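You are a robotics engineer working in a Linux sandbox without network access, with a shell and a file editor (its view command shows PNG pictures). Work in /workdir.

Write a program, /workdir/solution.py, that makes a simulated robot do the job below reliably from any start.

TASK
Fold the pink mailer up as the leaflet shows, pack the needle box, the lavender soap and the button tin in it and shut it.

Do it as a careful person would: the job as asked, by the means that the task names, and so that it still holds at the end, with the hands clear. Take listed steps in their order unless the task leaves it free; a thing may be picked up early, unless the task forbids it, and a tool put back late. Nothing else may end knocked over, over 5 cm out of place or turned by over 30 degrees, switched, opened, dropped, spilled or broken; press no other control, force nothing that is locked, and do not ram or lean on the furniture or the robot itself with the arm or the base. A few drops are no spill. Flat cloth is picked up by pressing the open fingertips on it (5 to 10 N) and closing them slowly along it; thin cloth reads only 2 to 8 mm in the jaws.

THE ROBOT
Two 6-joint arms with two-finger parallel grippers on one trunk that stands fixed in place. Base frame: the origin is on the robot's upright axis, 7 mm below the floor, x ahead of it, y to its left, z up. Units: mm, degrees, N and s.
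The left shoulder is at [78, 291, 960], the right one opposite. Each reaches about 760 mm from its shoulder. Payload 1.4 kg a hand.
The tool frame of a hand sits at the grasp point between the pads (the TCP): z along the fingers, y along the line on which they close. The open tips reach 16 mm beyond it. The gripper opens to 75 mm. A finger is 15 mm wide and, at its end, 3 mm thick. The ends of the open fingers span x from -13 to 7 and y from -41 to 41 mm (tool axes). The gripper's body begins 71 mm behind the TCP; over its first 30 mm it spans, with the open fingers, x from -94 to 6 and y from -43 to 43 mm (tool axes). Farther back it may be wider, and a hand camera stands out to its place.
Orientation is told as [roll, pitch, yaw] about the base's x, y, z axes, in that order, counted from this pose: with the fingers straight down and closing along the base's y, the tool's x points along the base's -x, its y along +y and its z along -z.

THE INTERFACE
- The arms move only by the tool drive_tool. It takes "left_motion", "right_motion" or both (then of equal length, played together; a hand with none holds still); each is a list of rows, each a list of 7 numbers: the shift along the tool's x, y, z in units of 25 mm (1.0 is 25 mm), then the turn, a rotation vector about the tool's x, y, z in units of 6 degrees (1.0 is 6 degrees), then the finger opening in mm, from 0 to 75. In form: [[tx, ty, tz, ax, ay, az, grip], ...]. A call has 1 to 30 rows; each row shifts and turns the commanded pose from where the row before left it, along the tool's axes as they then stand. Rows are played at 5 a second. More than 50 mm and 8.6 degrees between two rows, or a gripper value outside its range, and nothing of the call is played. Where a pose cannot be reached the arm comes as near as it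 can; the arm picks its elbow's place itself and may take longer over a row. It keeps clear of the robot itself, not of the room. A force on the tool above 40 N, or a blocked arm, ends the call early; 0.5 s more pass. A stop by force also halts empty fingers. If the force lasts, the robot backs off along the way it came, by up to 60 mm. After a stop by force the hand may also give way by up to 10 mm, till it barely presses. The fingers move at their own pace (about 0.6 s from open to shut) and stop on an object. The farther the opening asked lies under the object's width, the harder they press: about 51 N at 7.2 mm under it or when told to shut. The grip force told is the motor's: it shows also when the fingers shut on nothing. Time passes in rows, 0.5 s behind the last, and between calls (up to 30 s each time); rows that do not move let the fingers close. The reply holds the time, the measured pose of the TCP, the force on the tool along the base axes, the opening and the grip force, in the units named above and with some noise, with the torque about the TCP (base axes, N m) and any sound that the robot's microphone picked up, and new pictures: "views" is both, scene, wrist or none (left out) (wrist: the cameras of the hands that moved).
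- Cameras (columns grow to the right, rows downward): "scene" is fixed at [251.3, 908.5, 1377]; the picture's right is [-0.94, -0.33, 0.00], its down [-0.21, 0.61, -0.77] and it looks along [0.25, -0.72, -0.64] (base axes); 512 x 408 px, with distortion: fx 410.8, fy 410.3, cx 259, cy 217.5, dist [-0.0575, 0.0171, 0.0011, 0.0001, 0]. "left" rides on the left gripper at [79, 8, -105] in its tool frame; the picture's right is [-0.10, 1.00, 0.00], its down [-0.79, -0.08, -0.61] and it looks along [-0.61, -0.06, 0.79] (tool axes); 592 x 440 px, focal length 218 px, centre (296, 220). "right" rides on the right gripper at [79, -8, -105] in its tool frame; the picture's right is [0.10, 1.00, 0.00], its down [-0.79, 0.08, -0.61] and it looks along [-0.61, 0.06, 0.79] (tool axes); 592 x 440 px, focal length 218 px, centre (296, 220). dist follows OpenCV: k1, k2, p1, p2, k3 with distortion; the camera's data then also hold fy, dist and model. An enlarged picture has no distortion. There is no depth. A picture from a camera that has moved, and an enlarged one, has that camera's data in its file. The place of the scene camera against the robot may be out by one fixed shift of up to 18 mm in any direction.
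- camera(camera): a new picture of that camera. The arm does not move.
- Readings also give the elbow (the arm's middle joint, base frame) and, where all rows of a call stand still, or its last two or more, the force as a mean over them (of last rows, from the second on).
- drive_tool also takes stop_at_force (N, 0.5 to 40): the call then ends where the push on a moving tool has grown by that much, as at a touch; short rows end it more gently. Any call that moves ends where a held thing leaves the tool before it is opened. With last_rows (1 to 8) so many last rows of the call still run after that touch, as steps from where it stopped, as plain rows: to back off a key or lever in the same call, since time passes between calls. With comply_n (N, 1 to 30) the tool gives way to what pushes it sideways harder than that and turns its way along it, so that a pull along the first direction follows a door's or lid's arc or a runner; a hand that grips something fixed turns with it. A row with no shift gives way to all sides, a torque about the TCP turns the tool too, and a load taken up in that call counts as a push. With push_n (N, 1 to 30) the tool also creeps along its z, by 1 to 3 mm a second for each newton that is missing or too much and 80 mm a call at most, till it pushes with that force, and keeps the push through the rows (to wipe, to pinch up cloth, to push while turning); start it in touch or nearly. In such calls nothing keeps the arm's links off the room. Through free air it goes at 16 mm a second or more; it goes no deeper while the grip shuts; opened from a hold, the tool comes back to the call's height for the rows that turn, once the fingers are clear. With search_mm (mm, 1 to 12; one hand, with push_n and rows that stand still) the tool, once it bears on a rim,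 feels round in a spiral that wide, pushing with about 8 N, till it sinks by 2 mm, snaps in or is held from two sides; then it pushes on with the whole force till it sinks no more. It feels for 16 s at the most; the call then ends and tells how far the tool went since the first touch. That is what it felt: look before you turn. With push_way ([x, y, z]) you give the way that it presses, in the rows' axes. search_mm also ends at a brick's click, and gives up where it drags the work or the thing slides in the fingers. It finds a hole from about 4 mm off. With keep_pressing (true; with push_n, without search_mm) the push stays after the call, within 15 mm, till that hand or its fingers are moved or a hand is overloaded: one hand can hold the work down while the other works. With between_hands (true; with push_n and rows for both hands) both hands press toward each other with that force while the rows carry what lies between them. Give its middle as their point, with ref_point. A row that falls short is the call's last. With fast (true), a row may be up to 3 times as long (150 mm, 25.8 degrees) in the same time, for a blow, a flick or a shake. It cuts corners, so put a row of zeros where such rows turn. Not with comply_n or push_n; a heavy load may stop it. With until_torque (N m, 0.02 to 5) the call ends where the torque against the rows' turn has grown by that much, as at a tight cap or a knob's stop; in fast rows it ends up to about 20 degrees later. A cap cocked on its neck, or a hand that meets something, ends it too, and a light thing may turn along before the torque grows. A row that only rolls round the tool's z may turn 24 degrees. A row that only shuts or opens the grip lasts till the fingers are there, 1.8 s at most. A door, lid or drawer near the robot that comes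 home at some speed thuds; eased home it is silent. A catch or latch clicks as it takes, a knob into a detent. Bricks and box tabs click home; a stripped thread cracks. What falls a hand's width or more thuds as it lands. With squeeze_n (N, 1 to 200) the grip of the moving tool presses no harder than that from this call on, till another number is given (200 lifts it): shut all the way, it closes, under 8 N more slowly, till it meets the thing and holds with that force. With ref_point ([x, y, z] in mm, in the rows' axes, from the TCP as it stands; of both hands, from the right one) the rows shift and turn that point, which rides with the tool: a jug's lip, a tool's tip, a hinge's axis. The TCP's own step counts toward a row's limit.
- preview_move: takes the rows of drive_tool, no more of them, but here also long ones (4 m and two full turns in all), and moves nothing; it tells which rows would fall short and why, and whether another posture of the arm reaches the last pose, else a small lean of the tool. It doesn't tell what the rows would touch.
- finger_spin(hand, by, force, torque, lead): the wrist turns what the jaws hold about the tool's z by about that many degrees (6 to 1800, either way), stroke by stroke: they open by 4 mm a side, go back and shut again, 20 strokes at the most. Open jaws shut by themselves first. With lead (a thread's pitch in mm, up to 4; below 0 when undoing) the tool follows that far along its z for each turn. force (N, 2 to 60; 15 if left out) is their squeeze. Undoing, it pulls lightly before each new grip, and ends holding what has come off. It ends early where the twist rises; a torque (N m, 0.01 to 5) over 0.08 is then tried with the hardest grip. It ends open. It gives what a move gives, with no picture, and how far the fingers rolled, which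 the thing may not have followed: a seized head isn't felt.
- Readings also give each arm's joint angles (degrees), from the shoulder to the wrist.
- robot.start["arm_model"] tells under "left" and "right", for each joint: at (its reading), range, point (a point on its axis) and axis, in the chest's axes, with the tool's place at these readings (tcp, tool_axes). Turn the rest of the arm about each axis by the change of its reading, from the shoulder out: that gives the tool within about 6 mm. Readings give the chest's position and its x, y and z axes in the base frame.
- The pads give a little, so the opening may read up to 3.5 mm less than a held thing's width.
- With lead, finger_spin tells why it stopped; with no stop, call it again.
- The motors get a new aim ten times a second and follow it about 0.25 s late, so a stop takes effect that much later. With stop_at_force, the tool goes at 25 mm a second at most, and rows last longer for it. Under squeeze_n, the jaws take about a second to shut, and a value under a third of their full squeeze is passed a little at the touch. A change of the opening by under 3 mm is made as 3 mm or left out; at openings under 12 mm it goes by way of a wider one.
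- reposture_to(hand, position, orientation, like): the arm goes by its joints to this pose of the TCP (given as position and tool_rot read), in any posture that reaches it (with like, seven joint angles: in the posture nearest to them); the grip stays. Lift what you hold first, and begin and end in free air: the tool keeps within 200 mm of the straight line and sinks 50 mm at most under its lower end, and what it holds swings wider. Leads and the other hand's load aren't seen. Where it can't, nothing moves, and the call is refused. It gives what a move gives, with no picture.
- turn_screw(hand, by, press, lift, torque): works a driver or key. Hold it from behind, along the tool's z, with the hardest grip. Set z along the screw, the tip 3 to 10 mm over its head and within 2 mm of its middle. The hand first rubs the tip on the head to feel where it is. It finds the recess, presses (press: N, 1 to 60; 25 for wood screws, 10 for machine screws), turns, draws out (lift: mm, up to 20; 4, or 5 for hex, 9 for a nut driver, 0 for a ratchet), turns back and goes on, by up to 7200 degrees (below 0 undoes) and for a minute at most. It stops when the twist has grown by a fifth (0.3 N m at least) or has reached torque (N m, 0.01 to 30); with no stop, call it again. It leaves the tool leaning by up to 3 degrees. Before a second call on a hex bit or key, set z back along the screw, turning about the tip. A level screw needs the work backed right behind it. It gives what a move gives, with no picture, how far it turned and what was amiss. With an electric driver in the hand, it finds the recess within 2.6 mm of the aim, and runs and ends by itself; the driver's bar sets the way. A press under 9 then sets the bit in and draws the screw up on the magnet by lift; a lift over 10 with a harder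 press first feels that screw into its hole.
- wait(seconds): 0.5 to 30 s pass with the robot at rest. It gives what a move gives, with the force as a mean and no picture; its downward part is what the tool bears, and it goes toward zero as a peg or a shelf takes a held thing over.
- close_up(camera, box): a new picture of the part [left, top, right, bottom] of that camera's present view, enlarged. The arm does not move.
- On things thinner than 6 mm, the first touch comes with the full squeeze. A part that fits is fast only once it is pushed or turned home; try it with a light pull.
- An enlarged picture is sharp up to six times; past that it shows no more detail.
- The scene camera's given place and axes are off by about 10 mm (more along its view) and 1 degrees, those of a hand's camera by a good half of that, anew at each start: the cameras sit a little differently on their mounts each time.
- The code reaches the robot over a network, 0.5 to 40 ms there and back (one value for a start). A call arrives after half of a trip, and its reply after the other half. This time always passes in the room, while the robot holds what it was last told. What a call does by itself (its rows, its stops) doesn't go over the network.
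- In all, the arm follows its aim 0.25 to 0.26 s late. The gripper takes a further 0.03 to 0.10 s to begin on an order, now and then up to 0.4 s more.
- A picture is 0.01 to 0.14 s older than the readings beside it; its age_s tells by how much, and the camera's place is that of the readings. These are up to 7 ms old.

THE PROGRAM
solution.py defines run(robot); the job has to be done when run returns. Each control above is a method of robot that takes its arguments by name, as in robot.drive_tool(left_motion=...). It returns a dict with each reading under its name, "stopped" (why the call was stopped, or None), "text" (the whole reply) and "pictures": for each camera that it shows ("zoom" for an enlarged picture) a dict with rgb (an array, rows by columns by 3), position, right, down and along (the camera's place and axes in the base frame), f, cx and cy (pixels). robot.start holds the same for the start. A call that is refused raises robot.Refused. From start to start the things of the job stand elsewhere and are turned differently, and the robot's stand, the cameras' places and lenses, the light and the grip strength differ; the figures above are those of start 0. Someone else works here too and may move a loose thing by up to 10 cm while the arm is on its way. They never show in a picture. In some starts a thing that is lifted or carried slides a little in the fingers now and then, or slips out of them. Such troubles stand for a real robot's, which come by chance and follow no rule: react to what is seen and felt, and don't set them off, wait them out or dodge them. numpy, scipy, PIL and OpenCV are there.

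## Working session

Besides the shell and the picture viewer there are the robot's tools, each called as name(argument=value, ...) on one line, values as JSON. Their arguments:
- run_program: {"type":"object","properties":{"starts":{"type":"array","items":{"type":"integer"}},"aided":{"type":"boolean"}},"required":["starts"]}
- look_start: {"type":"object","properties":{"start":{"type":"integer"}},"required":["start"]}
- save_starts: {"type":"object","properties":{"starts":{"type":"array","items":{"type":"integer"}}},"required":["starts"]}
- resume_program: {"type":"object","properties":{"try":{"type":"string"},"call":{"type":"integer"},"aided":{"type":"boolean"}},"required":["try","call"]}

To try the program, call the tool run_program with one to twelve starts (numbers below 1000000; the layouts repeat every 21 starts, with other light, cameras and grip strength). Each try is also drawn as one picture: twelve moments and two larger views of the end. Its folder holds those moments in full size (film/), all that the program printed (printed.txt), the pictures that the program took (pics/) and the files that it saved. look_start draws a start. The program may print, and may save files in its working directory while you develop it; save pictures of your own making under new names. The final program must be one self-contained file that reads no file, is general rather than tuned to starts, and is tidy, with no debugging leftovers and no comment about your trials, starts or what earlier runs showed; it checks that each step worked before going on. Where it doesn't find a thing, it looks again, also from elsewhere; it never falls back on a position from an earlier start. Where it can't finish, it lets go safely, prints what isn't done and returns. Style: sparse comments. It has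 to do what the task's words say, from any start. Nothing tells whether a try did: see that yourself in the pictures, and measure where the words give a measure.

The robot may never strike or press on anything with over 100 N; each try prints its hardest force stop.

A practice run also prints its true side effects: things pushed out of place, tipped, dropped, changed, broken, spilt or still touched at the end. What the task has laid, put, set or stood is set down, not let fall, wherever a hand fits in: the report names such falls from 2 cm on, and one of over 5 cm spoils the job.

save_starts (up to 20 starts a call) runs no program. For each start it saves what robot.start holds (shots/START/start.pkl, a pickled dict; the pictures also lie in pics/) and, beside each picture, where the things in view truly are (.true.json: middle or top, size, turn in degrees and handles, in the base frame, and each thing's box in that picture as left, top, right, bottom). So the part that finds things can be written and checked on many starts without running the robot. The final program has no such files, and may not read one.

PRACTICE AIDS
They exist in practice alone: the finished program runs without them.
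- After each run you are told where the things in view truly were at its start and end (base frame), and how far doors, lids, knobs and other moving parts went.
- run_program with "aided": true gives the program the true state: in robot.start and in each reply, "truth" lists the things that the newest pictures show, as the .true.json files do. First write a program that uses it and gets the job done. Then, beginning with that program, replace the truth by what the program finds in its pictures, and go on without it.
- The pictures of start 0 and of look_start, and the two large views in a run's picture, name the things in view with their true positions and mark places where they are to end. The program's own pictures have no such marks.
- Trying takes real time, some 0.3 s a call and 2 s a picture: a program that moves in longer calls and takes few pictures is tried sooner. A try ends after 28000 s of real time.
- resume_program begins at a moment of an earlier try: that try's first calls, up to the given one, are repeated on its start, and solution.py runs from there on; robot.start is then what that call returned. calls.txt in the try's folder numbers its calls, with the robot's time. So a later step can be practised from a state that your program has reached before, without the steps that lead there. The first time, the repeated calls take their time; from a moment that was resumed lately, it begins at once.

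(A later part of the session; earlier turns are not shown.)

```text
truly, at the start (base frame, mm): pink mailer middle [447.0, 288.0, 735.0], turned -128.0 degrees; needle box middle [536.0, -220.0, 750.0], turned -111.0 degrees; pink mailer inside top [450.0, 286.0, 737.0], turned -128.0 degrees; lavender soap middle [622.0, -261.0, 750.0], turned -120.0 degrees; button tin middle [450.0, -180.0, 750.0], turned -115.0 degrees; pink mailer right wall top middle [339.0, 151.0, 735.0], turned to 0.0 degrees (shut 90.0, open 0.0); pink mailer right inner wall middle [315.0, 120.0, 735.0], turned to 0.0 degrees (shut 90.0, open 0.0); pink mailer right outer wall middle [364.0, 182.0, 735.0], turned to -0.0 degrees (shut 90.0, open 0.0); pink mailer right front ear middle [301.0, 250.0, 735.0], turned to -0.0 degrees (shut 90.0, open 0.0); pink mailer right back ear middle [445.0, 137.0, 735.0], turned to 0.0 degrees (shut 90.0, open 0.0); pink mailer front wall middle [374.0, 345.0, 735.0], turned to 0.0 degrees (shut 90.0, open 0.0); pink mailer back wall middle [520.0, 231.0, 735.0], turned to -0.0 degrees (shut 90.0, open 0.0); pink mailer right lid wing middle [521.0, 85.0, 735.0], turned to 0.0 degrees (shut 90.0, open 0.0); pink mailer lid middle [592.0, 174.0, 735.0], turned to -0.0 degrees (shut 90.0, open 0.0); pink mailer left front ear middle [449.0, 439.0, 735.0], turned to -0.0 degrees (shut 90.0, open 0.0); pink mailer left outer wall middle [531.0, 394.0, 735.0], turned to -0.0 degrees (shut 90.0, open 0.0)
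truly, at the end (base frame, mm): pink mailer middle [432.0, 39.0, 735.0], turned -82.0 degrees; pink mailer left wall top middle [419.0, 134.0, 808.0], turned to 88.8 degrees (shut 90.0, open 0.0); pink mailer left outer wall middle [418.0, 137.0, 772.0], turned to 89.6 degrees (shut 90.0, open 0.0); pink mailer left lid wing middle [422.0, 124.0, 779.0], turned to 92.7 degrees (shut 90.0, open 0.0); narrow cream board middle [536.0, -220.0, 738.0], turned -115.0 degrees; pink mailer lid middle [432.0, 39.0, 806.0], turned to 91.4 degrees (shut 90.0, open 0.0); pink mailer right wall top middle [445.0, -55.0, 808.0], turned to 93.2 degrees (shut 90.0, open 0.0); pink mailer front wall middle [376.0, 31.0, 771.0], turned to 89.4 degrees (shut 90.0, open 0.0); pink mailer tuck flap middle [379.0, 32.0, 771.0], turned to 88.2 degrees (shut 90.0, open 0.0); pink mailer right outer wall middle [446.0, -58.0, 772.0], turned to 89.6 degrees (shut 90.0, open 0.0)
truly, parts that move: pink mailer right wall top turns from 90 (shut) to 0 (open) degrees: 0 at the start, -0.2 to 94.9 on the way, 93.2 at the end; pink mailer right inner wall turns from 90 (shut) to 0 (open) degrees: 0 at the start, 0 to 129.1 on the way, 86.2 at the end; pink mailer right outer wall turns from 90 (shut) to 0 (open) degrees: -0 at the start, -0.7 to 91.2 on the way, 89.6 at the end; pink mailer right front ear turns from 90 (shut) to 0 (open) degrees: -0 at the start, -52.7 to 143.8 on the way, 89.5 at the end; pink mailer right back ear turns from 90 (shut) to 0 (open) degrees: 0 at the start, -13.8 to 145.1 on the way, 89.5 at the end; pink mailer front wall turns from 90 (shut) to 0 (open) degrees: 0 at the start, 0 to 153.6 on the way, 89.4 at the end; pink mailer back wall turns from 90 (shut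) to 0 (open) degrees: -0 at the start, -0 to 141.8 on the way, 91 at the end; pink mailer right lid wing turns from 90 (shut) to 0 (open) degrees: 0 at the start, -0.4 to 160.7 on the way, 89.2 at the end
The mailer is folded, packed and shut.
DONE

start 154: the program ran to its end; ended at 1920 s after 787 calls; force stops 0; side effects: needle box was let fall 3 cm into its place; picture: runs/139_start154/film.png
truly, at the start (base frame, mm): pink mailer middle [356.0, 199.0, 732.0], turned -69.0 degrees; needle box middle [564.0, -96.0, 746.0], turned -50.0 degrees; pink mailer inside top [360.0, 201.0, 733.0], turned -69.0 degrees; lavender soap middle [641.0, -39.0, 747.0], turned -59.0 degrees; button tin middle [488.0, -152.0, 747.0], turned -54.0 degrees; pink mailer front wall middle [269.0, 166.0, 732.0], turned to 0.0 degrees (shut 90.0, open 0.0); pink mailer right front ear middle [313.0, 54.0, 732.0], turned to -0.0 degrees (shut 90.0, open 0.0); pink mailer right outer wall middle [404.0, 73.0, 732.0], turned to -0.0 degrees (shut 90.0, open 0.0); pink mailer right wall top middle [419.0, 36.0, 732.0], turned to 0.0 degrees (shut 90.0, open 0.0); pink mailer left front ear middle [227.0, 278.0, 732.0], turned to -0.0 degrees (shut 90.0, open 0.0); pink mailer back wall middle [443.0, 233.0, 732.0], turned to -0.0 degrees (shut 90.0, open 0.0); pink mailer right back ear middle [484.0, 120.0, 732.0], turned to 0.0 degrees (shut 90.0, open 0.0); pink mailer left outer wall middle [307.0, 325.0, 732.0], turned to -0.0 degrees (shut 90.0, open 0.0); pink mailer right inner wall middle [433.0, -1.0, 732.0], turned to 0.0 degrees (shut 90.0, open 0.0); pink mailer left wall top middle [293.0, 362.0, 732.0], turned to 0.0 degrees (shut 90.0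, open 0.0); pink mailer left back ear middle [398.0, 344.0, 732.0], turned to 0.0 degrees (shut 90.0, open 0.0)
truly, at the end (base frame, mm): pink mailer middle [393.0, 234.0, 732.0], turned -71.0 degrees; needle box middle [549.0, -88.0, 761.0], turned -48.0 degrees; pink mailer inside top [397.0, 235.0, 733.0], turned -71.0 degrees; lavender soap middle [641.0, -40.0, 747.0], turned -59.0 degrees; button tin middle [488.0, -152.0, 747.0], turned -54.0 degrees; pink mailer left lid wing middle [434.0, 368.0, 854.0], turned to 1.0 degrees (shut 90.0, open 0.0); pink mailer left wall top middle [363.0, 324.0, 805.0], turned to 91.1 degrees (shut 90.0, open 0.0); pink mailer tuck flap middle [507.0, 272.0, 933.0], turned to 3.4 degrees (shut 90.0, open 0.0); pink mailer left outer wall middle [361.0, 327.0, 769.0], turned to 89.6 degrees (shut 90.0, open 0.0); pink mailer lid middle [471.0, 260.0, 854.0], turned to -25.9 degrees (shut 90.0, open 0.0); pink mailer back wall middle [447.0, 252.0, 769.0], turned to 89.0 degrees (shut 90.0, open 0.0); pink mailer front wall middle [339.0, 215.0, 768.0], turned to 89.0 degrees (shut 90.0, open 0.0); pink mailer right wall top middle [424.0, 143.0, 805.0], turned to 85.0 degrees (shut 90.0, open 0.0); pink mailer right lid wing middle [507.0, 152.0, 854.0], turned to 0.7 degrees (shut 90.0, open 0.0); pink mailer right inner wall middle [422.0, 147.0, 770.0], turned to 94.4 degrees (shut 90.0, open 0.0); pink mailer right back ear middle [454.0, 154.0, 768.0], turned to 89.5 degrees (shut 90.0, open 0.0)
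truly, parts that move: pink mailer front wall turns from 90 (shut) to 0 (open) degrees: 0 at the start, 0 to 149.9 on the way, 89 at the end; pink mailer right front ear turns from 90 (shut) to 0 (open) degrees: -0 at the start, -37.8 to 143.5 on the way, 89.5 at the end; pink mailer right outer wall turns from 90 (shut) to 0 (open) degrees: -0 at the start, -1.5 to 92.5 on the way, 89.6 at the end; pink mailer right wall top turns from 90 (shut) to 0 (open) degrees: 0 at the start, -0.8 to 85.1 on the way, 85 at the end; pink mailer left front ear turns from 90 (shut) to 0 (open) degrees: -0 at the start, -38.8 to 144.6 on the way, 89.5 at the end; pink mailer back wall turns from 90 (shut) to 0 (open) degrees: -0 at the start, -1.1 to 141.2 on the way, 89 at the end; pink mailer right back ear turns from 90 (shut) to 0 (open) degrees: 0 at the start, -12.8 to 144.9 on the way, 89.5 at the end; pink mailer left outer wall turns from 90 (shut) to 0 (open) degrees: -0 at the start, -0 to 90.3 on the way, 89.6 at the end
Stopped: pack keeps failing. Not done: packing the needle box, packing the lavender soap, packing the button tin, shutting the mailer
DONE

start 155: the program ran to its end; ended at 1730 s after 755 calls; force stops 0; side effects: none; picture: runs/139_start155/film.png
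truly, at the start (base frame, mm): pink mailer middle [448.0, 91.0, 745.0], turned -105.0 degrees; needle box middle [539.0, -342.0, 760.0], turned 143.0 degrees; pink mailer inside top [452.0, 90.0, 747.0], turned -105.0 degrees; lavender soap middle [477.0, -414.0, 760.0], turned 134.0 degrees; button tin middle [601.0, -270.0, 760.0], turned 139.0 degrees; pink mailer right front ear middle [328.0, -1.0, 745.0], turned to -0.0 degrees (shut 90.0, open 0.0); pink mailer front wall middle [359.0, 115.0, 745.0], turned to 0.0 degrees (shut 90.0, open 0.0); pink mailer right outer wall middle [413.0, -40.0, 745.0], turned to -0.0 degrees (shut 90.0, open 0.0); pink mailer right wall top middle [403.0, -78.0, 745.0], turned to 0.0 degrees (shut 90.0, open 0.0); pink mailer right inner wall middle [392.0, -116.0, 745.0], turned to 0.0 degrees (shut 90.0, open 0.0); pink mailer left front ear middle [391.0, 231.0, 745.0], turned to -0.0 degrees (shut 90.0, open 0.0); pink mailer right back ear middle [505.0, -49.0, 745.0], turned to 0.0 degrees (shut 90.0, open 0.0); pink mailer back wall middle [538.0, 66.0, 745.0], turned to -0.0 degrees (shut 90.0, open 0.0); pink mailer left outer wall middle [483.0, 221.0, 745.0], turned to -0.0 degrees (shut 90.0, open 0.0); pink mailer left wall top middle [494.0, 260.0, 745.0], turned to 0.0 degrees (shut 90.0, open 0.0); pink mailer left back ear middle [568.0, 183.0, 745.0], turned to 0.0 degrees (shut 90.0, open 0.0)
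truly, at the end (base frame, mm): pink mailer middle [439.0, -27.0, 745.0], turned -71.0 degrees; narrow cream board middle [540.0, -342.0, 748.0], turned 139.0 degrees; pink mailer right wall top middle [471.0, -117.0, 818.0], turned to 91.5 degrees (shut 90.0, open 0.0); pink mailer right front ear middle [441.0, -127.0, 781.0], turned to 89.5 degrees (shut 90.0, open 0.0); pink mailer right outer wall middle [472.0, -120.0, 782.0], turned to 89.6 degrees (shut 90.0, open 0.0); pink mailer right inner wall middle [469.0, -113.0, 782.0], turned to 87.9 degrees (shut 90.0, open 0.0); pink mailer right lid wing middle [470.0, -109.0, 789.0], turned to 89.5 degrees (shut 90.0, open 0.0); pink mailer left wall top middle [408.0, 63.0, 818.0], turned to 88.0 degrees (shut 90.0, open 0.0); pink mailer left outer wall middle [407.0, 66.0, 782.0], turned to 89.6 degrees (shut 90.0, open 0.0); pink mailer left inner wall middle [409.0, 59.0, 783.0], turned to 91.4 degrees (shut 90.0, open 0.0); pink mailer left lid wing middle [412.0, 56.0, 789.0], turned to 89.2 degrees (shut 90.0, open 0.0); pink mailer front wall middle [386.0, -46.0, 781.0], turned to 89.3 degrees (shut 90.0, open 0.0); pink mailer tuck flap middle [388.0, -45.0, 781.0], turned to 88.3 degrees (shut 90.0, open 0.0); pink mailer lid middle [440.0, -27.0, 816.0], turned to 91.4 degrees (shut 90.0, open 0.0)
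truly, parts that move: pink mailer right front ear turns from 90 (shut) to 0 (open) degrees: -0 at the start, -54.9 to 145.1 on the way, 89.5 at the end; pink mailer front wall turns from 90 (shut) to 0 (open) degrees: 0 at the start, 0 to 154.4 on the way, 89.3 at the end; pink mailer right outer wall turns from 90 (shut) to 0 (open) degrees: -0 at the start, -0.1 to 91.3 on the way, 89.6 at the end; pink mailer right wall top turns from 90 (shut) to 0 (open) degrees: 0 at the start, -0.6 to 94.7 on the way, 91.5 at the end; pink mailer right inner wall turns from 90 (shut) to 0 (open) degrees: 0 at the start, 0 to 132.8 on the way, 87.9 at the end; pink mailer left front ear turns from 90 (shut) to 0 (open) degrees: -0 at the start, -54.9 to 145.4 on the way, 89.5 at the end; pink mailer right back ear turns from 90 (shut) to 0 (open) degrees: 0 at the start, -16.6 to 144.8 on the way, 89.5 at the end; pink mailer back wall turns from 90 (shut) to 0 (open) degrees: -0 at the start, -0.1 to 142.7 on the way, 91 at the end
The mailer is folded, packed and shut.
DONE

start 158: the program ran to its end; ended at 1786 s after 808 calls; force stops 0; side effects: none; picture: runs/139_start158/film.png
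truly, at the start (base frame, mm): pink mailer middle [363.0, 178.0, 733.0], turned -151.0 degrees; needle box middle [429.0, -196.0, 747.0], turned 81.0 degrees; pink mailer inside top [365.0, 174.0, 734.0], turned -151.0 degrees; lavender soap middle [336.0, -175.0, 748.0], turned 72.0 degrees; button tin middle [521.0, -217.0, 748.0], turned 77.0 degrees; pink mailer right back ear middle [302.0, 39.0, 733.0], turned to 0.0 degrees (shut 90.0, open 0.0); pink mailer right outer wall middle [245.0, 112.0, 733.0], turned to -0.0 degrees (shut 90.0, open 0.0); pink mailer back wall middle [408.0, 96.0, 733.0], turned to -0.0 degrees (shut 90.0, open 0.0); pink mailer right wall top middle [210.0, 93.0, 733.0], turned to -0.0 degrees (shut 90.0, open 0.0); pink mailer right front ear middle [213.0, 200.0, 733.0], turned to -0.0 degrees (shut 90.0, open 0.0); pink mailer right inner wall middle [176.0, 74.0, 733.0], turned to -0.0 degrees (shut 90.0, open 0.0); pink mailer right lid wing middle [352.0, -39.0, 733.0], turned to 0.0 degrees (shut 90.0, open 0.0); pink mailer front wall middle [318.0, 259.0, 733.0], turned to 0.0 degrees (shut 90.0, open 0.0); pink mailer lid middle [452.0, 16.0, 733.0], turned to -0.0 degrees (shut 90.0, open 0.0); narrow cream board middle [429.0, -196.0, 735.0], turned 77.0 degrees; pink mailer left back ear middle [512.0, 156.0, 733.0], turned to 0.0 degrees (shut 90.0, open 0.0)
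truly, at the end (base frame, mm): pink mailer middle [444.0, 15.0, 733.0], turned -70.0 degrees; narrow cream board middle [429.0, -196.0, 735.0], turned 77.0 degrees; pink mailer left wall top middle [412.0, 105.0, 806.0], turned to 89.0 degrees (shut 90.0, open 0.0); pink mailer left outer wall middle [411.0, 108.0, 770.0], turned to 89.6 degrees (shut 90.0, open 0.0); pink mailer left lid wing middle [417.0, 98.0, 776.0], turned to 90.4 degrees (shut 90.0, open 0.0); pink mailer right wall top middle [476.0, -74.0, 806.0], turned to 87.3 degrees (shut 90.0, open 0.0); pink mailer right front ear middle [446.0, -85.0, 768.0], turned to 89.5 degrees (shut 90.0, open 0.0); pink mailer right outer wall middle [477.0, -77.0, 770.0], turned to 89.6 degrees (shut 90.0, open 0.0); pink mailer right inner wall middle [475.0, -71.0, 770.0], turned to 92.1 degrees (shut 90.0, open 0.0); pink mailer right lid wing middle [475.0, -66.0, 776.0], turned to 89.2 degrees (shut 90.0, open 0.0)
truly, parts that move: pink mailer right back ear turns from 90 (shut) to 0 (open) degrees: 0 at the start, -27.5 to 145 on the way, 89.5 at the end; pink mailer right outer wall turns from 90 (shut) to 0 (open) degrees: -0 at the start, -2 to 90.6 on the way, 89.6 at the end; pink mailer back wall turns from 90 (shut) to 0 (open) degrees: -0 at the start, -0 to 146.7 on the way, 90.9 at the end; pink mailer right wall top turns from 90 (shut) to 0 (open) degrees: -0 at the start, -8 to 90.4 on the way, 87.3 at the end; pink mailer right front ear turns from 90 (shut) to 0 (open) degrees: -0 at the start, -57.6 to 145 on the way, 89.5 at the end; pink mailer right inner wall turns from 90 (shut) to 0 (open) degrees: -0 at the start, -1.3 to 130.1 on the way, 92.1 at the end; pink mailer right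 lid wing turns from 90 (shut) to 0 (open) degrees: 0 at the start, -0.2 to 155.2 on the way, 89.2 at the end; pink mailer front wall turns from 90 (shut) to 0 (open) degrees: 0 at the start, 0 to 155.1 on the way, 89.4 at the end
The mailer is folded, packed and shut.
DONE

start 159: the program ran to its end; ended at 1836 s after 808 calls; force stops 0; side effects: none; picture: runs/139_start159/film.png
truly, at the start (base frame, mm): pink mailer middle [401.0, 77.0, 733.0], turned -139.0 degrees; needle box middle [497.0, -351.0, 748.0], turned 1.0 degrees; pink mailer inside top [403.0, 74.0, 735.0], turned -139.0 degrees; lavender soap middle [502.0, -256.0, 748.0], turned -8.0 degrees; button tin middle [492.0, -446.0, 748.0], turned -3.0 degrees; pink mailer right front ear middle [250.0, 68.0, 733.0], turned to -0.0 degrees (shut 90.0, open 0.0); pink mailer right outer wall middle [298.0, -11.0, 733.0], turned to -0.0 degrees (shut 90.0, open 0.0); pink mailer right wall top middle [268.0, -37.0, 733.0], turned to 0.0 degrees (shut 90.0, open 0.0); pink mailer right inner wall middle [238.0, -62.0, 733.0], turned to 0.0 degrees (shut 90.0, open 0.0); pink mailer front wall middle [340.0, 148.0, 733.0], turned to 0.0 degrees (shut 90.0, open 0.0); pink mailer right back ear middle [369.0, -70.0, 733.0], turned to 0.0 degrees (shut 90.0, open 0.0); pink mailer back wall middle [461.0, 7.0, 733.0], turned to -0.0 degrees (shut 90.0, open 0.0); pink mailer left front ear middle [432.0, 225.0, 733.0], turned to -0.0 degrees (shut 90.0, open 0.0); pink mailer right lid wing middle [434.0, -137.0, 733.0], turned to 0.0 degrees (shut 90.0, open 0.0); pink mailer left outer wall middle [503.0, 165.0, 733.0], turned to -0.0 degrees (shut 90.0, open 0.0); pink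 mailer lid middle [521.0, -62.0, 733.0], turned to -0.0 degrees (shut 90.0, open 0.0)
truly, at the end (base frame, mm): narrow cream board middle [497.0, -351.0, 736.0], turned -3.0 degrees; pink mailer right wall top middle [397.0, -143.0, 806.0], turned to 90.8 degrees (shut 90.0, open 0.0); pink mailer right outer wall middle [399.0, -145.0, 770.0], turned to 89.6 degrees (shut 90.0, open 0.0); pink mailer right lid wing middle [395.0, -135.0, 777.0], turned to 89.8 degrees (shut 90.0, open 0.0); pink mailer right inner wall middle [395.0, -139.0, 770.0], turned to 88.6 degrees (shut 90.0, open 0.0); pink mailer front wall middle [299.0, -90.0, 770.0], turned to 89.3 degrees (shut 90.0, open 0.0); pink mailer tuck flap middle [302.0, -89.0, 769.0], turned to 88.3 degrees (shut 90.0, open 0.0); pink mailer lid middle [348.0, -61.0, 804.0], turned to 91.4 degrees (shut 90.0, open 0.0); pink mailer left wall top middle [299.0, 21.0, 806.0], turned to 87.5 degrees (shut 90.0, open 0.0)
truly, parts that move: pink mailer right front ear turns from 90 (shut) to 0 (open) degrees: -0 at the start, -56.3 to 145.1 on the way, 89.5 at the end; pink mailer right outer wall turns from 90 (shut) to 0 (open) degrees: -0 at the start, -7.3 to 91.9 on the way, 89.6 at the end; pink mailer right wall top turns from 90 (shut) to 0 (open) degrees: 0 at the start, -0.9 to 94.8 on the way, 90.8 at the end; pink mailer right inner wall turns from 90 (shut) to 0 (open) degrees: 0 at the start, 0 to 127.1 on the way, 88.6 at the end; pink mailer front wall turns from 90 (shut) to 0 (open) degrees: 0 at the start, 0 to 154.6 on the way, 89.3 at the end; pink mailer right back ear turns from 90 (shut) to 0 (open) degrees: 0 at the start, -21 to 146.6 on the way, 89.5 at the end; pink mailer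 back wall turns from 90 (shut) to 0 (open) degrees: -0 at the start, -1 to 144.4 on the way, 91 at the end; pink mailer left front ear turns from 90 (shut) to 0 (open) degrees: -0 at the start, -53.1 to 144.8 on the way, 89.5 at the end
The mailer is folded, packed and shut.
DONE

start 160: the program ran to its end; ended at 1784 s after 780 calls; force stops 0; side effects: none; picture: runs/139_start160/film.png
truly, at the start (base frame, mm): pink mailer middle [427.0, 121.0, 744.0], turned -63.0 degrees; needle box middle [382.0, -280.0, 758.0], turned 104.0 degrees; pink mailer inside top [430.0, 123.0, 745.0], turned -63.0 degrees; lavender soap middle [289.0, -296.0, 759.0], turned 95.0 degrees; button tin middle [476.0, -264.0, 759.0], turned 100.0 degrees; pink mailer front wall middle [344.0, 79.0, 744.0], turned to 0.0 degrees (shut 90.0, open 0.0); narrow cream board middle [382.0, -280.0, 746.0], turned 100.0 degrees; pink mailer left front ear middle [291.0, 187.0, 744.0], turned to -0.0 degrees (shut 90.0, open 0.0); pink mailer right front ear middle [398.0, -28.0, 744.0], turned to -0.0 degrees (shut 90.0, open 0.0); pink mailer left outer wall middle [366.0, 241.0, 744.0], turned to -0.0 degrees (shut 90.0, open 0.0); pink mailer right outer wall middle [487.0, 0.0, 744.0], turned to -0.0 degrees (shut 90.0, open 0.0); pink mailer left wall top middle [348.0, 277.0, 744.0], turned to 0.0 degrees (shut 90.0, open 0.0); pink mailer back wall middle [510.0, 162.0, 744.0], turned to -0.0 degrees (shut 90.0, open 0.0); pink mailer right wall top middle [505.0, -36.0, 744.0], turned to 0.0 degrees (shut 90.0, open 0.0); pink mailer left back ear middle [455.0, 269.0, 744.0], turned to 0.0 degrees (shut 90.0, open 0.0); pink mailer left inner wall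 middle [331.0, 312.0, 744.0], turned to 0.0 degrees (shut 90.0, open 0.0)
truly, at the end (base frame, mm): pink mailer middle [415.0, -18.0, 744.0], turned -68.0 degrees; narrow cream board middle [383.0, -280.0, 746.0], turned 100.0 degrees; pink mailer right wall top middle [451.0, -106.0, 817.0], turned to 91.8 degrees (shut 90.0, open 0.0); pink mailer right front ear middle [421.0, -118.0, 779.0], turned to 89.5 degrees (shut 90.0, open 0.0); pink mailer right outer wall middle [452.0, -109.0, 781.0], turned to 89.6 degrees (shut 90.0, open 0.0); pink mailer right inner wall middle [449.0, -103.0, 781.0], turned to 87.6 degrees (shut 90.0, open 0.0); pink mailer right lid wing middle [449.0, -98.0, 788.0], turned to 89.4 degrees (shut 90.0, open 0.0); pink mailer left wall top middle [378.0, 70.0, 817.0], turned to 89.2 degrees (shut 90.0, open 0.0); pink mailer left back ear middle [407.0, 81.0, 779.0], turned to 89.5 degrees (shut 90.0, open 0.0); pink mailer left outer wall middle [377.0, 73.0, 781.0], turned to 89.6 degrees (shut 90.0, open 0.0); pink mailer left lid wing middle [383.0, 63.0, 788.0], turned to 89.2 degrees (shut 90.0, open 0.0); pink mailer front wall middle [362.0, -40.0, 780.0], turned to 89.3 degrees (shut 90.0, open 0.0); pink mailer tuck flap middle [365.0, -39.0, 779.0], turned to 88.3 degrees (shut 90.0, open 0.0); pink mailer lid middle [415.0, -18.0, 815.0], turned to 91.4 degrees (shut 90.0, open 0.0)
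truly, parts that move: pink mailer front wall turns from 90 (shut) to 0 (open) degrees: 0 at the start, 0 to 150.6 on the way, 89.3 at the end; pink mailer left front ear turns from 90 (shut) to 0 (open) degrees: -0 at the start, -42 to 145.6 on the way, 89.5 at the end; pink mailer right front ear turns from 90 (shut) to 0 (open) degrees: -0 at the start, -38.1 to 145.4 on the way, 89.5 at the end; pink mailer left outer wall turns from 90 (shut) to 0 (open) degrees: -0 at the start, -0 to 90.3 on the way, 89.6 at the end; pink mailer right outer wall turns from 90 (shut) to 0 (open) degrees: -0 at the start, -0 to 92 on the way, 89.6 at the end; pink mailer left wall top turns from 90 (shut) to 0 (open) degrees: 0 at the start, -0.9 to 91.5 on the way, 89.2 at the end; pink mailer back wall turns from 90 (shut) to 0 (open) degrees: -0 at the start, -1.1 to 142.2 on the way, 91 at the end; pink mailer right wall top turns from 90 (shut) to 0 (open) degrees: 0 at the start, -1.6 to 94.5 on the way, 91.8 at the end
The mailer is folded, packed and shut.
DONE

start 163: the program ran to its end; ended at 2103 s after 914 calls; force stops 1, the hardest at 40 N; side effects: none; picture: runs/139_start163/film.png
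truly, at the start (base frame, mm): pink mailer middle [457.0, 249.0, 735.0], turned 156.0 degrees; needle box middle [520.0, -233.0, 749.0], turned 21.0 degrees; pink mailer inside top [455.0, 245.0, 736.0], turned 156.0 degrees; lavender soap middle [492.0, -142.0, 750.0], turned 12.0 degrees; button tin middle [547.0, -324.0, 750.0], turned 17.0 degrees; pink mailer right lid wing middle [277.0, 128.0, 735.0], turned to 0.0 degrees (shut 90.0, open 0.0); pink mailer right back ear middle [310.0, 215.0, 735.0], turned to 0.0 degrees (shut 90.0, open 0.0); pink mailer lid middle [381.0, 81.0, 735.0], turned to -0.0 degrees (shut 90.0, open 0.0); pink mailer back wall middle [419.0, 164.0, 735.0], turned to -0.0 degrees (shut 90.0, open 0.0); pink mailer right outer wall middle [334.0, 304.0, 735.0], turned to -0.0 degrees (shut 90.0, open 0.0); pink mailer tuck flap middle [346.0, 1.0, 735.0], turned to -0.0 degrees (shut 90.0, open 0.0); pink mailer right wall top middle [297.0, 321.0, 735.0], turned to 0.0 degrees (shut 90.0, open 0.0); pink mailer right inner wall middle [261.0, 337.0, 735.0], turned to 0.0 degrees (shut 90.0, open 0.0); pink mailer left lid wing middle [486.0, 35.0, 735.0], turned to 0.0 degrees (shut 90.0, open 0.0); pink mailer left back ear middle [529.0, 116.0, 735.0], turned to 0.0 degrees (shut 90.0, open 0.0); pink mailer right front ear middle [385.0, 382.0, 735.0], turned to -0.0 degrees (shut 90.0, open 0.0)
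truly, at the end (base frame, mm): pink mailer left wall top middle [376.0, 192.0, 808.0], turned to 91.2 degrees (shut 90.0, open 0.0); pink mailer left outer wall middle [375.0, 195.0, 772.0], turned to 89.6 degrees (shut 90.0, open 0.0); pink mailer left lid wing middle [381.0, 183.0, 778.0], turned to 93.8 degrees (shut 90.0, open 0.0); pink mailer left inner wall middle [377.0, 188.0, 772.0], turned to 88.3 degrees (shut 90.0, open 0.0); narrow cream board middle [520.0, -233.0, 737.0], turned 17.0 degrees; pink mailer lid middle [410.0, 103.0, 805.0], turned to 91.4 degrees (shut 90.0, open 0.0); pink mailer back wall middle [462.0, 123.0, 771.0], turned to 91.0 degrees (shut 90.0, open 0.0); pink mailer front wall middle [357.0, 82.0, 771.0], turned to 89.3 degrees (shut 90.0, open 0.0)
truly, parts that move: pink mailer right lid wing turns from 90 (shut) to 0 (open) degrees: 0 at the start, -4 to 166.3 on the way, 89.2 at the end; pink mailer right back ear turns from 90 (shut) to 0 (open) degrees: 0 at the start, -20.8 to 143.6 on the way, 89.5 at the end; pink mailer lid turns from 90 (shut) to 0 (open) degrees: -0 at the start, -81.2 to 107.7 on the way, 91.4 at the end; pink mailer back wall turns from 90 (shut) to 0 (open) degrees: -0 at the start, -0.4 to 144.4 on the way, 91 at the end; pink mailer right outer wall turns from 90 (shut) to 0 (open) degrees: -0 at the start, -0 to 91.4 on the way, 89.6 at the end; pink mailer tuck flap turns from 90 (shut) to 0 (open) degrees: -0 at the start, -1 to 125.9 on the way, 88.2 at the end; pink mailer right wall top turns from 90 (shut) to 0 (open) degrees: 0 at the start, -1.1 to 94 on the way, 89.7 at the end; pink mailer right inner wall turns from 90 (shut) to 0 (open) degrees: 0 at the start, 0 to 130.4 on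 the way, 89.7 at the end
The mailer is folded, packed and shut.
DONE

start 164: the program ran to its end; ended at 2652 s after 1259 calls; force stops 0; side effects: none; picture: runs/139_start164/film.png
truly, at the start (base frame, mm): pink mailer middle [473.0, 138.0, 749.0], turned -36.0 degrees; needle box middle [463.0, -274.0, 763.0], turned -169.0 degrees; pink mailer inside top [475.0, 142.0, 750.0], turned -36.0 degrees; lavender soap middle [475.0, -368.0, 764.0], turned -178.0 degrees; button tin middle [451.0, -179.0, 764.0], turned -173.0 degrees; pink mailer left front ear middle [322.0, 136.0, 749.0], turned to -0.0 degrees (shut 90.0, open 0.0); pink mailer front wall middle [418.0, 64.0, 749.0], turned to 0.0 degrees (shut 90.0, open 0.0); pink mailer left outer wall middle [364.0, 218.0, 749.0], turned to -0.0 degrees (shut 90.0, open 0.0); pink mailer left wall top middle [332.0, 242.0, 749.0], turned to 0.0 degrees (shut 90.0, open 0.0); narrow cream board middle [463.0, -274.0, 751.0], turned -173.0 degrees; pink mailer left inner wall middle [300.0, 265.0, 749.0], turned to 0.0 degrees (shut 90.0, open 0.0); pink mailer right front ear middle [515.0, -7.0, 749.0], turned to -0.0 degrees (shut 90.0, open 0.0); pink mailer left back ear middle [430.0, 283.0, 749.0], turned to 0.0 degrees (shut 90.0, open 0.0); pink mailer back wall middle [528.0, 213.0, 749.0], turned to -0.0 degrees (shut 90.0, open 0.0); pink mailer right outer wall middle [582.0, 59.0, 749.0], turned to -0.0 degrees (shut 90.0, open 0.0); pink mailer right wall top middle [614.0, 35.0, 749.0], turned to 0.0 degrees (shut 90.0, open 0.0)
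truly, at the end (base frame, mm): pink mailer middle [298.0, 19.0, 749.0], turned -84.0 degrees; needle box middle [288.0, 68.0, 758.0], turned -173.0 degrees; pink mailer inside top [302.0, 20.0, 750.0], turned -84.0 degrees; lavender soap middle [311.0, -26.0, 759.0], turned -163.0 degrees; button tin middle [288.0, 18.0, 767.0], turned -129.0 degrees; narrow cream board middle [464.0, -273.0, 751.0], turned -173.0 degrees; pink mailer left lid wing middle [311.0, 112.0, 872.0], turned to 82.0 degrees (shut 90.0, open 0.0); pink mailer left wall top middle [288.0, 114.0, 822.0], turned to 86.8 degrees (shut 90.0, open 0.0); pink mailer left outer wall middle [288.0, 117.0, 786.0], turned to 89.6 degrees (shut 90.0, open 0.0); pink mailer right lid wing middle [328.0, -66.0, 873.0], turned to 89.0 degrees (shut 90.0, open 0.0); pink mailer right wall top middle [307.0, -76.0, 822.0], turned to 87.5 degrees (shut 90.0, open 0.0); pink mailer tuck flap middle [307.0, 20.0, 934.0], turned to 77.4 degrees (shut 90.0, open 0.0); pink mailer lid middle [346.0, 24.0, 876.0], turned to 6.7 degrees (shut 90.0, open 0.0); pink mailer right outer wall middle [307.0, -79.0, 786.0], turned to 89.6 degrees (shut 90.0, open 0.0); pink mailer right front ear middle [275.0, -78.0, 784.0], turned to 89.5 degrees (shut 90.0, open 0.0); pink mailer right inner wall middle [306.0, -72.0, 786.0], turned to 91.9 degrees (shut 90.0, open 0.0)
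truly, parts that move: pink mailer left front ear turns from 90 (shut) to 0 (open) degrees: -0 at the start, -55.4 to 144.2 on the way, 89.5 at the end; pink mailer front wall turns from 90 (shut) to 0 (open) degrees: 0 at the start, 0 to 154.5 on the way, 89.7 at the end; pink mailer left outer wall turns from 90 (shut) to 0 (open) degrees: -0 at the start, -0 to 90.3 on the way, 89.6 at the end; pink mailer left wall top turns from 90 (shut) to 0 (open) degrees: 0 at the start, -0.3 to 90.3 on the way, 86.8 at the end; pink mailer left inner wall turns from 90 (shut) to 0 (open) degrees: 0 at the start, 0 to 128.9 on the way, 92.6 at the end; pink mailer right front ear turns from 90 (shut) to 0 (open) degrees: -0 at the start, -53.7 to 139.7 on the way, 89.5 at the end; pink mailer left back ear turns from 90 (shut) to 0 (open) degrees: 0 at the start, -18.4 to 138.2 on the way, 89.5 at the end; pink mailer back wall turns from 90 (shut) to 0 (open) degrees: -0 at the start, -0.9 to 143.5 on the way, 90.6 at the end
Stopped: tuck_in keeps failing. Not done: shutting the mailer
DONE

start 166: the program ran to its end; ended at 1534 s after 619 calls; force stops 1, the hardest at 40 N; side effects: none; picture: runs/139_start166/film.png
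truly, at the start (base frame, mm): pink mailer middle [446.0, 123.0, 748.0], turned -93.0 degrees; needle box middle [478.0, -289.0, 763.0], turned 49.0 degrees; pink mailer inside top [450.0, 123.0, 750.0], turned -93.0 degrees; lavender soap middle [411.0, -222.0, 763.0], turned 40.0 degrees; button tin middle [545.0, -357.0, 763.0], turned 45.0 degrees; pink mailer front wall middle [353.0, 128.0, 748.0], turned to 0.0 degrees (shut 90.0, open 0.0); pink mailer right front ear middle [349.0, 8.0, 748.0], turned to -0.0 degrees (shut 90.0, open 0.0); pink mailer right outer wall middle [439.0, -11.0, 748.0], turned to -0.0 degrees (shut 90.0, open 0.0); narrow cream board middle [478.0, -289.0, 751.0], turned 45.0 degrees; pink mailer left front ear middle [360.0, 248.0, 748.0], turned to -0.0 degrees (shut 90.0, open 0.0); pink mailer right wall top middle [438.0, -51.0, 748.0], turned to 0.0 degrees (shut 90.0, open 0.0); pink mailer right inner wall middle [436.0, -90.0, 748.0], turned to 0.0 degrees (shut 90.0, open 0.0); pink mailer left outer wall middle [452.0, 258.0, 748.0], turned to -0.0 degrees (shut 90.0, open 0.0); pink mailer back wall middle [539.0, 119.0, 748.0], turned to -0.0 degrees (shut 90.0, open 0.0); pink mailer right back ear middle [532.0, -1.0, 748.0], turned to 0.0 degrees (shut 90.0, open 0.0); pink mailer left wall top middle [454.0, 298.0, 748.0], turned to 0.0 degrees (shut 90.0, open 0.0)
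truly, at the end (base frame, mm): pink mailer middle [392.0, 21.0, 748.0], turned -83.0 degrees; needle box middle [478.0, -289.0, 763.0], turned 49.0 degrees; pink mailer inside top [396.0, 21.0, 750.0], turned -83.0 degrees; lavender soap middle [411.0, -222.0, 763.0], turned 40.0 degrees; button tin middle [545.0, -357.0, 763.0], turned 45.0 degrees; narrow cream board middle [478.0, -289.0, 751.0], turned 45.0 degrees; pink mailer left wall top middle [374.0, 164.0, 808.0], turned to 38.4 degrees (shut 90.0, open 0.0); pink mailer left lid wing middle [463.0, 144.0, 869.0], turned to 0.8 degrees (shut 90.0, open 0.0); pink mailer left inner wall middle [379.0, 130.0, 821.0], turned to 75.3 degrees (shut 90.0, open 0.0); pink mailer left outer wall middle [377.0, 141.0, 777.0], turned to 50.5 degrees (shut 90.0, open 0.0); pink mailer left front ear middle [348.0, 113.0, 784.0], turned to 85.0 degrees (shut 90.0, open 0.0); pink mailer left back ear middle [413.0, 121.0, 785.0], turned to 84.6 degrees (shut 90.0, open 0.0); pink mailer right lid wing middle [490.0, -82.0, 869.0], turned to 1.0 degrees (shut 90.0, open 0.0); pink mailer right wall top middle [404.0, -74.0, 821.0], turned to 90.7 degrees (shut 90.0, open 0.0); pink mailer right front ear middle [371.0, -78.0, 784.0], turned to 89.5 degrees (shut 90.0, open 0.0); pink mailer right outer wall middle [404.0, -77.0, 785.0], turned to 89.6 degrees (shut 90.0, open 0.0)
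truly, parts that move: pink mailer front wall turns from 90 (shut) to 0 (open) degrees: 0 at the start, 0 to 155 on the way, 88 at the end; pink mailer right front ear turns from 90 (shut) to 0 (open) degrees: -0 at the start, -55.5 to 144.6 on the way, 89.5 at the end; pink mailer right outer wall turns from 90 (shut) to 0 (open) degrees: -0 at the start, -1.2 to 91.5 on the way, 89.6 at the end; pink mailer left front ear turns from 90 (shut) to 0 (open) degrees: -0 at the start, -57.5 to 144.3 on the way, 85 at the end; pink mailer right wall top turns from 90 (shut) to 0 (open) degrees: 0 at the start, -1 to 91 on the way, 90.7 at the end; pink mailer right inner wall turns from 90 (shut) to 0 (open) degrees: 0 at the start, 0 to 131.9 on the way, 88.7 at the end; pink mailer left outer wall turns from 90 (shut) to 0 (open) degrees: -0 at the start, -0.2 to 90.3 on the way, 50.5 at the end; pink mailer back wall turns from 90 (shut) to 0 (open) degrees: -0 at the start, -1 to 142.2 on the way, 87.6 at the end
Stopped: fold_ear keeps failing. Not done: folding the mailer up, packing the needle box, packing the lavender soap, packing the button tin, shutting the mailer
DONE
```

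```bash
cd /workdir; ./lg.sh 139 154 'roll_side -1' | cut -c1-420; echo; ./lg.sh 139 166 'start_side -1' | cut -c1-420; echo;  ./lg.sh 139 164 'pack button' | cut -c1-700
```

```text
--- runs/139_start154
>> roll_side -1 plan 18 l sunk0 |## STOP 523 stopped in row 9 (left hand): the held thing l the tool|== 547 
>> pack needle box B [380 245 -70] 6 2|S [380 245 -70] 1 l|== 564 [393, 234] y-71 |plan 6 l off [14 1 6] -1 held [6 -10 -17] TROUBLE the needle box is not in the fingers|== 585 BOX![549 -88 761]
>> pack needle box plan 4 l TROUBLE the needle box is not where it was|== 605 
>> pack needle box TROUBLE the needle box is not to be seen|== 641 
>> pack needle box B None -2 89|plan 4 l TROUBLE the needle box is not where it was|== 676 
>> pack needle box TROUBLE the needle box is not to be seen|== 716 
>> pack needle box B None -2 129|plan 4 l TROUBLE the needle box is not where it was|== 750 
>> pack needle box B None -2 149|plan 4 l TROUBLE the needle box is not where it was|== 785 |Stopped: pack keeps failing Not done: packing the needle box, packing the lavender soap, packing the button tin, shutting the mailer|DONE|

--- runs/139_start166
>> start_side -1 B [395 20 -85] 9 1|S [395 20 -85] 1 l|== 498 [391, 28] y-83 |plan 9 l sunk1 == 514 i-=29
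>> raise_side -1 plan 22 l sunk3 == 536 [390, 28] y-83 t-=3 i-=48
>> roll_side -1 plan 17 l sunk-1 |## STOP 550 stopped in row 10 (right hand): the force on the tool passed its limit at 40 N (the readings are from after the stop)|TROUBLE stopped in row 10 (right hand): the force on the tool passed its limit at 40 N (the readings are from after the stop)|== 563 [392, 21] y-83 be-=85 t-=38 i-=75 ~ be-=78(85)
>> fold_ear front -1 B None 54 49|plan 60 None TROUBLE the hands do not reach|== 572 ~ be-=93(85)
>> fold_ear front -1 B None 54 69|plan 60 None TROUBLE the hands do not reach|== 581 ~ be-=93(85)
>> fold_ear front -1 B None 54 89|plan 60 None TROUBLE the hands do not reach|== 590 ~ be-=92(85)
>> fold_ear front -1 B None 54 109|plan 60 None TROUBLE the hands do not reach|== 599 ~ be-=92(85)
>> fold_ear front -1 B None 54 129|plan 60 None TROUBLE the hands do not reach|== 608 ~ be-=92(85)
>> fold_ear front -1 B None 54 149|plan 60 None TROUBLE the hands do not reach|== 617 ~ be-=91(85)|Stopped: fold_ear keeps failing Not done: folding the mailer up, packing the needle box, packing the lavender soap, packing the button tin, shutting the mailer|DONE|

--- runs/139_start164
>> pack button tin plan 1 r off [4 3 1] 0 held [3 3 -5] above [4 2 -2] slip [1 0 -2] drift [-6 -2 0] put [-1 8 27] 39 2 == 609 TIN[-1 8 27]
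>> fold_tuck plan 22 r sunk6 == 629 [411, 25] y-90 lid=-27 tuck=58
>> start_wing 1 B [425 65 -105] 9 1|S [425 65 -105] 1 l|== 639 [421, 53] y-106 |plan 9 r sunk-0 == 660 [423, 54] y-105 w+=50
>> fold_wing 1 plan 10 r sunk1 |== 682 
>> start_wing -1 B [410 5 -70] 13 1|S [410 5 -70] 1 l|== 695 [410, -7] y-70 |plan 13 l sunk1 == 718 [410, -4] y-71 w-=50 t+=89
>> fold_wing -1 plan 27 l sunk2 |== 741 [415, -2] y-72 lid=-30
>> raise_lid plan 30 l plan 10 l sunk1 == 758 lid=1
>> tuck_in plan 30 l sunk1 |== 794 [403, 57] y-9 lid=-5 tuck=61 w-=82 BOX[-33 1 9]
>> tuck_in B [365 65 -85] 29 9|S [335 -7 -62] 7 l|797 slid l 30,-104,38 e -4,2,-1 F 7,0,-2 [335, -38] y-54 lid=-0 t-=87 SOAP[40 8 10] TIN[15 9 27]|== 804 |plan 32 l sunk-1 |TROUBLE the card does not go down|== 838 lid=9 tuck=78 w-=82
>> tuck_in plan 32 l sunk-0 |TROUBLE the card does not go down|== 872 lid=10 tuck=78 w-=82 w+=90
>> tuck_in B [365 65 -85] 26 6|S [307 46 -82] 4 r|877 slid r -9,-63,39 e 2,0,-0 F 1,-2,3 [301, 38] y-80 lid=8 BOX[-34 -3 9] SOAP[44 8 10] TIN[13 4 24]|== 884 [301, 40] y-80 BOX[-42 -5 9] TIN[6 -8 20]|S [309 5 -83] 1 l|888 slid l -55,34,40 e 1,2,0 F -3,-4,0 [304, -1] y-86 |== 895 |S [306 22 -84] 0 r|900 slid r 87,27,40 e 0,-2,1 F 2,-4,1 [303, 15] y-85 |== 907 [303, 16] y-85 |S [304 40 -84] 0 r|910 slid r 88,12,40 e 1,-1,-0 F 2,-3,2 [300, 30] y-85 |== 917 BOX[-47 -5 9]|S [303 31 -84] 0 l|921 slid l -93,27,40 e 1,-1,1 F -2,-4,1 w0.6 [301, 20] y-86 TIN[1 -10 18]|== 928 |S [303 36 -84] 0 r|931 slid r 95,27,40 e 1,-0,0 F 3,-4,1 [300, 26] y-85 |== 938 [300, 27] y-85 |S [303 29 -84] 0 l|942 slid l -
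>> tuck_in B [365 65 -85] 26 7|S [302 25 -84] 0 l|971 slid l -94,29,40 e 1,1,0 F -3,-3,2 [301, 15] y-86 |== 978 |S [302 31 -84] 0 r|983 slid r 94,25,40 e -0,-3,1 F 2,-3,2 [299, 22] y-85 |== 990 [300, 23] y-85 |S [301 39 -84] 0 r|993 slid r 95,13,40 e 0,-0,1 F 2,-4,2 [298, 30] y-85 |== 1000 |S [301 31 -84] 0 l|1004 slid l -93,27,41 e 2,-1,1 F -2,-3,2 w0.6 [298, 20] y-86 |== 1011 [298, 19] y-86 |S [300 35 -84] 0 r|1016 slid r 94,26,39 e -0,-1,-0 F 3,-5,2 [297, 26] y-85 |== 1023 [297, 27] y-85 |S [300 28 -84] 0 l|1027 slid l -92,29,41 e 3,1,1 F -2,-4,2 [299, 16] y-86 |== 1034 [298, 16] y-86 |S [300 32 -84] 0 r|1038 slid r 94,27,40 e -0,-1,1 F 2,-4,2 w0.6 [296, 24] y-86 |== 1045 [296, 24] y-85 |
>> tuck_in B [365 65 -85] 26 7|S [297 35 -84] 0 r|1070 slid r 95,25,41 e 0,-3,2 F 3,-4,2 [295, 26] y-85 |== 1077 [295, 27] y-85 |S [298 29 -84] 0 l|1081 slid l -94,29,38 e 1,1,-1 F -1,-4,2 [295, 20] y-85 |== 1088 |S [297 36 -84] 0 r|1091 slid r 95,14,39 e 1,1,-0 F 3,-4,1 [295, 27] y-84 |== 1098 |S [298 29 -84] 0 l|1102 slid l -93,28,39 e 1,0,-0 F -2,-3,2 [296, 19] y-85 |== 1109 |S [299 20 -84] 0 l|1113 slid l -95,13,39 e -0,-0,-0 F -3,-3,2 [296, 15] y-86 |== 1120 [296, 14] y-86 |S [298 30 -84] 0 r|1124 slid r 94,27,39 e -0,-1,-0 F 2,-3,2 [295, 21] y-85 |== 1131 |S [298 23 -84] 0 l|1135 slid l -94,28,41 e 1,-0,1 F -3,-3,2 [295, 15] y-86 |== 1142 |S [299 16 -84] 0 l|1147 slid l -92,15,42 e 3,2
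>> tuck_in B [365 65 -85] 26 7|S [297 30 -84] 0 r|1167 slid r 88,29,39 e 1,1,-0 F 2,-3,1 [297, 21] y-85 |== 1174 |S [300 22 -84] 0 l|1177 slid l -93,30,40 e 1,3,0 F -2,-3,1 [298, 13] y-86 |== 1184 |S [300 29 -84] 0 r|1188 slid r 95,26,39 e 1,-2,-0 F 3,-4,1 [297, 20] y-85 |== 1195 [297, 21] y-85 |S [301 22 -84] 0 l|1198 slid l -93,28,40 e 2,0,0 F -2,-3,2 [297, 12] y-85 |== 1205 |S [299 29 -84] 0 r|1208 slid r 94,12,39 e -0,-1,-0 F 2,-4,2 [297, 19] y-85 |== 1215 [297, 20] y-85 |S [300 21 -84] 0 l|1219 slid l -94,29,40 e 1,1,1 F -3,-3,2 [297, 12] y-85 |== 1226 |S [300 13 -84] 0 l|1230 slid l -94,16,39 e 1,3,-1 F -2,-3,0 [298, 5] y-86 |== 1237 |S [299 29 -84] 0 r|1241 slid r 88,29,39 e 1,-0,-1 F
```

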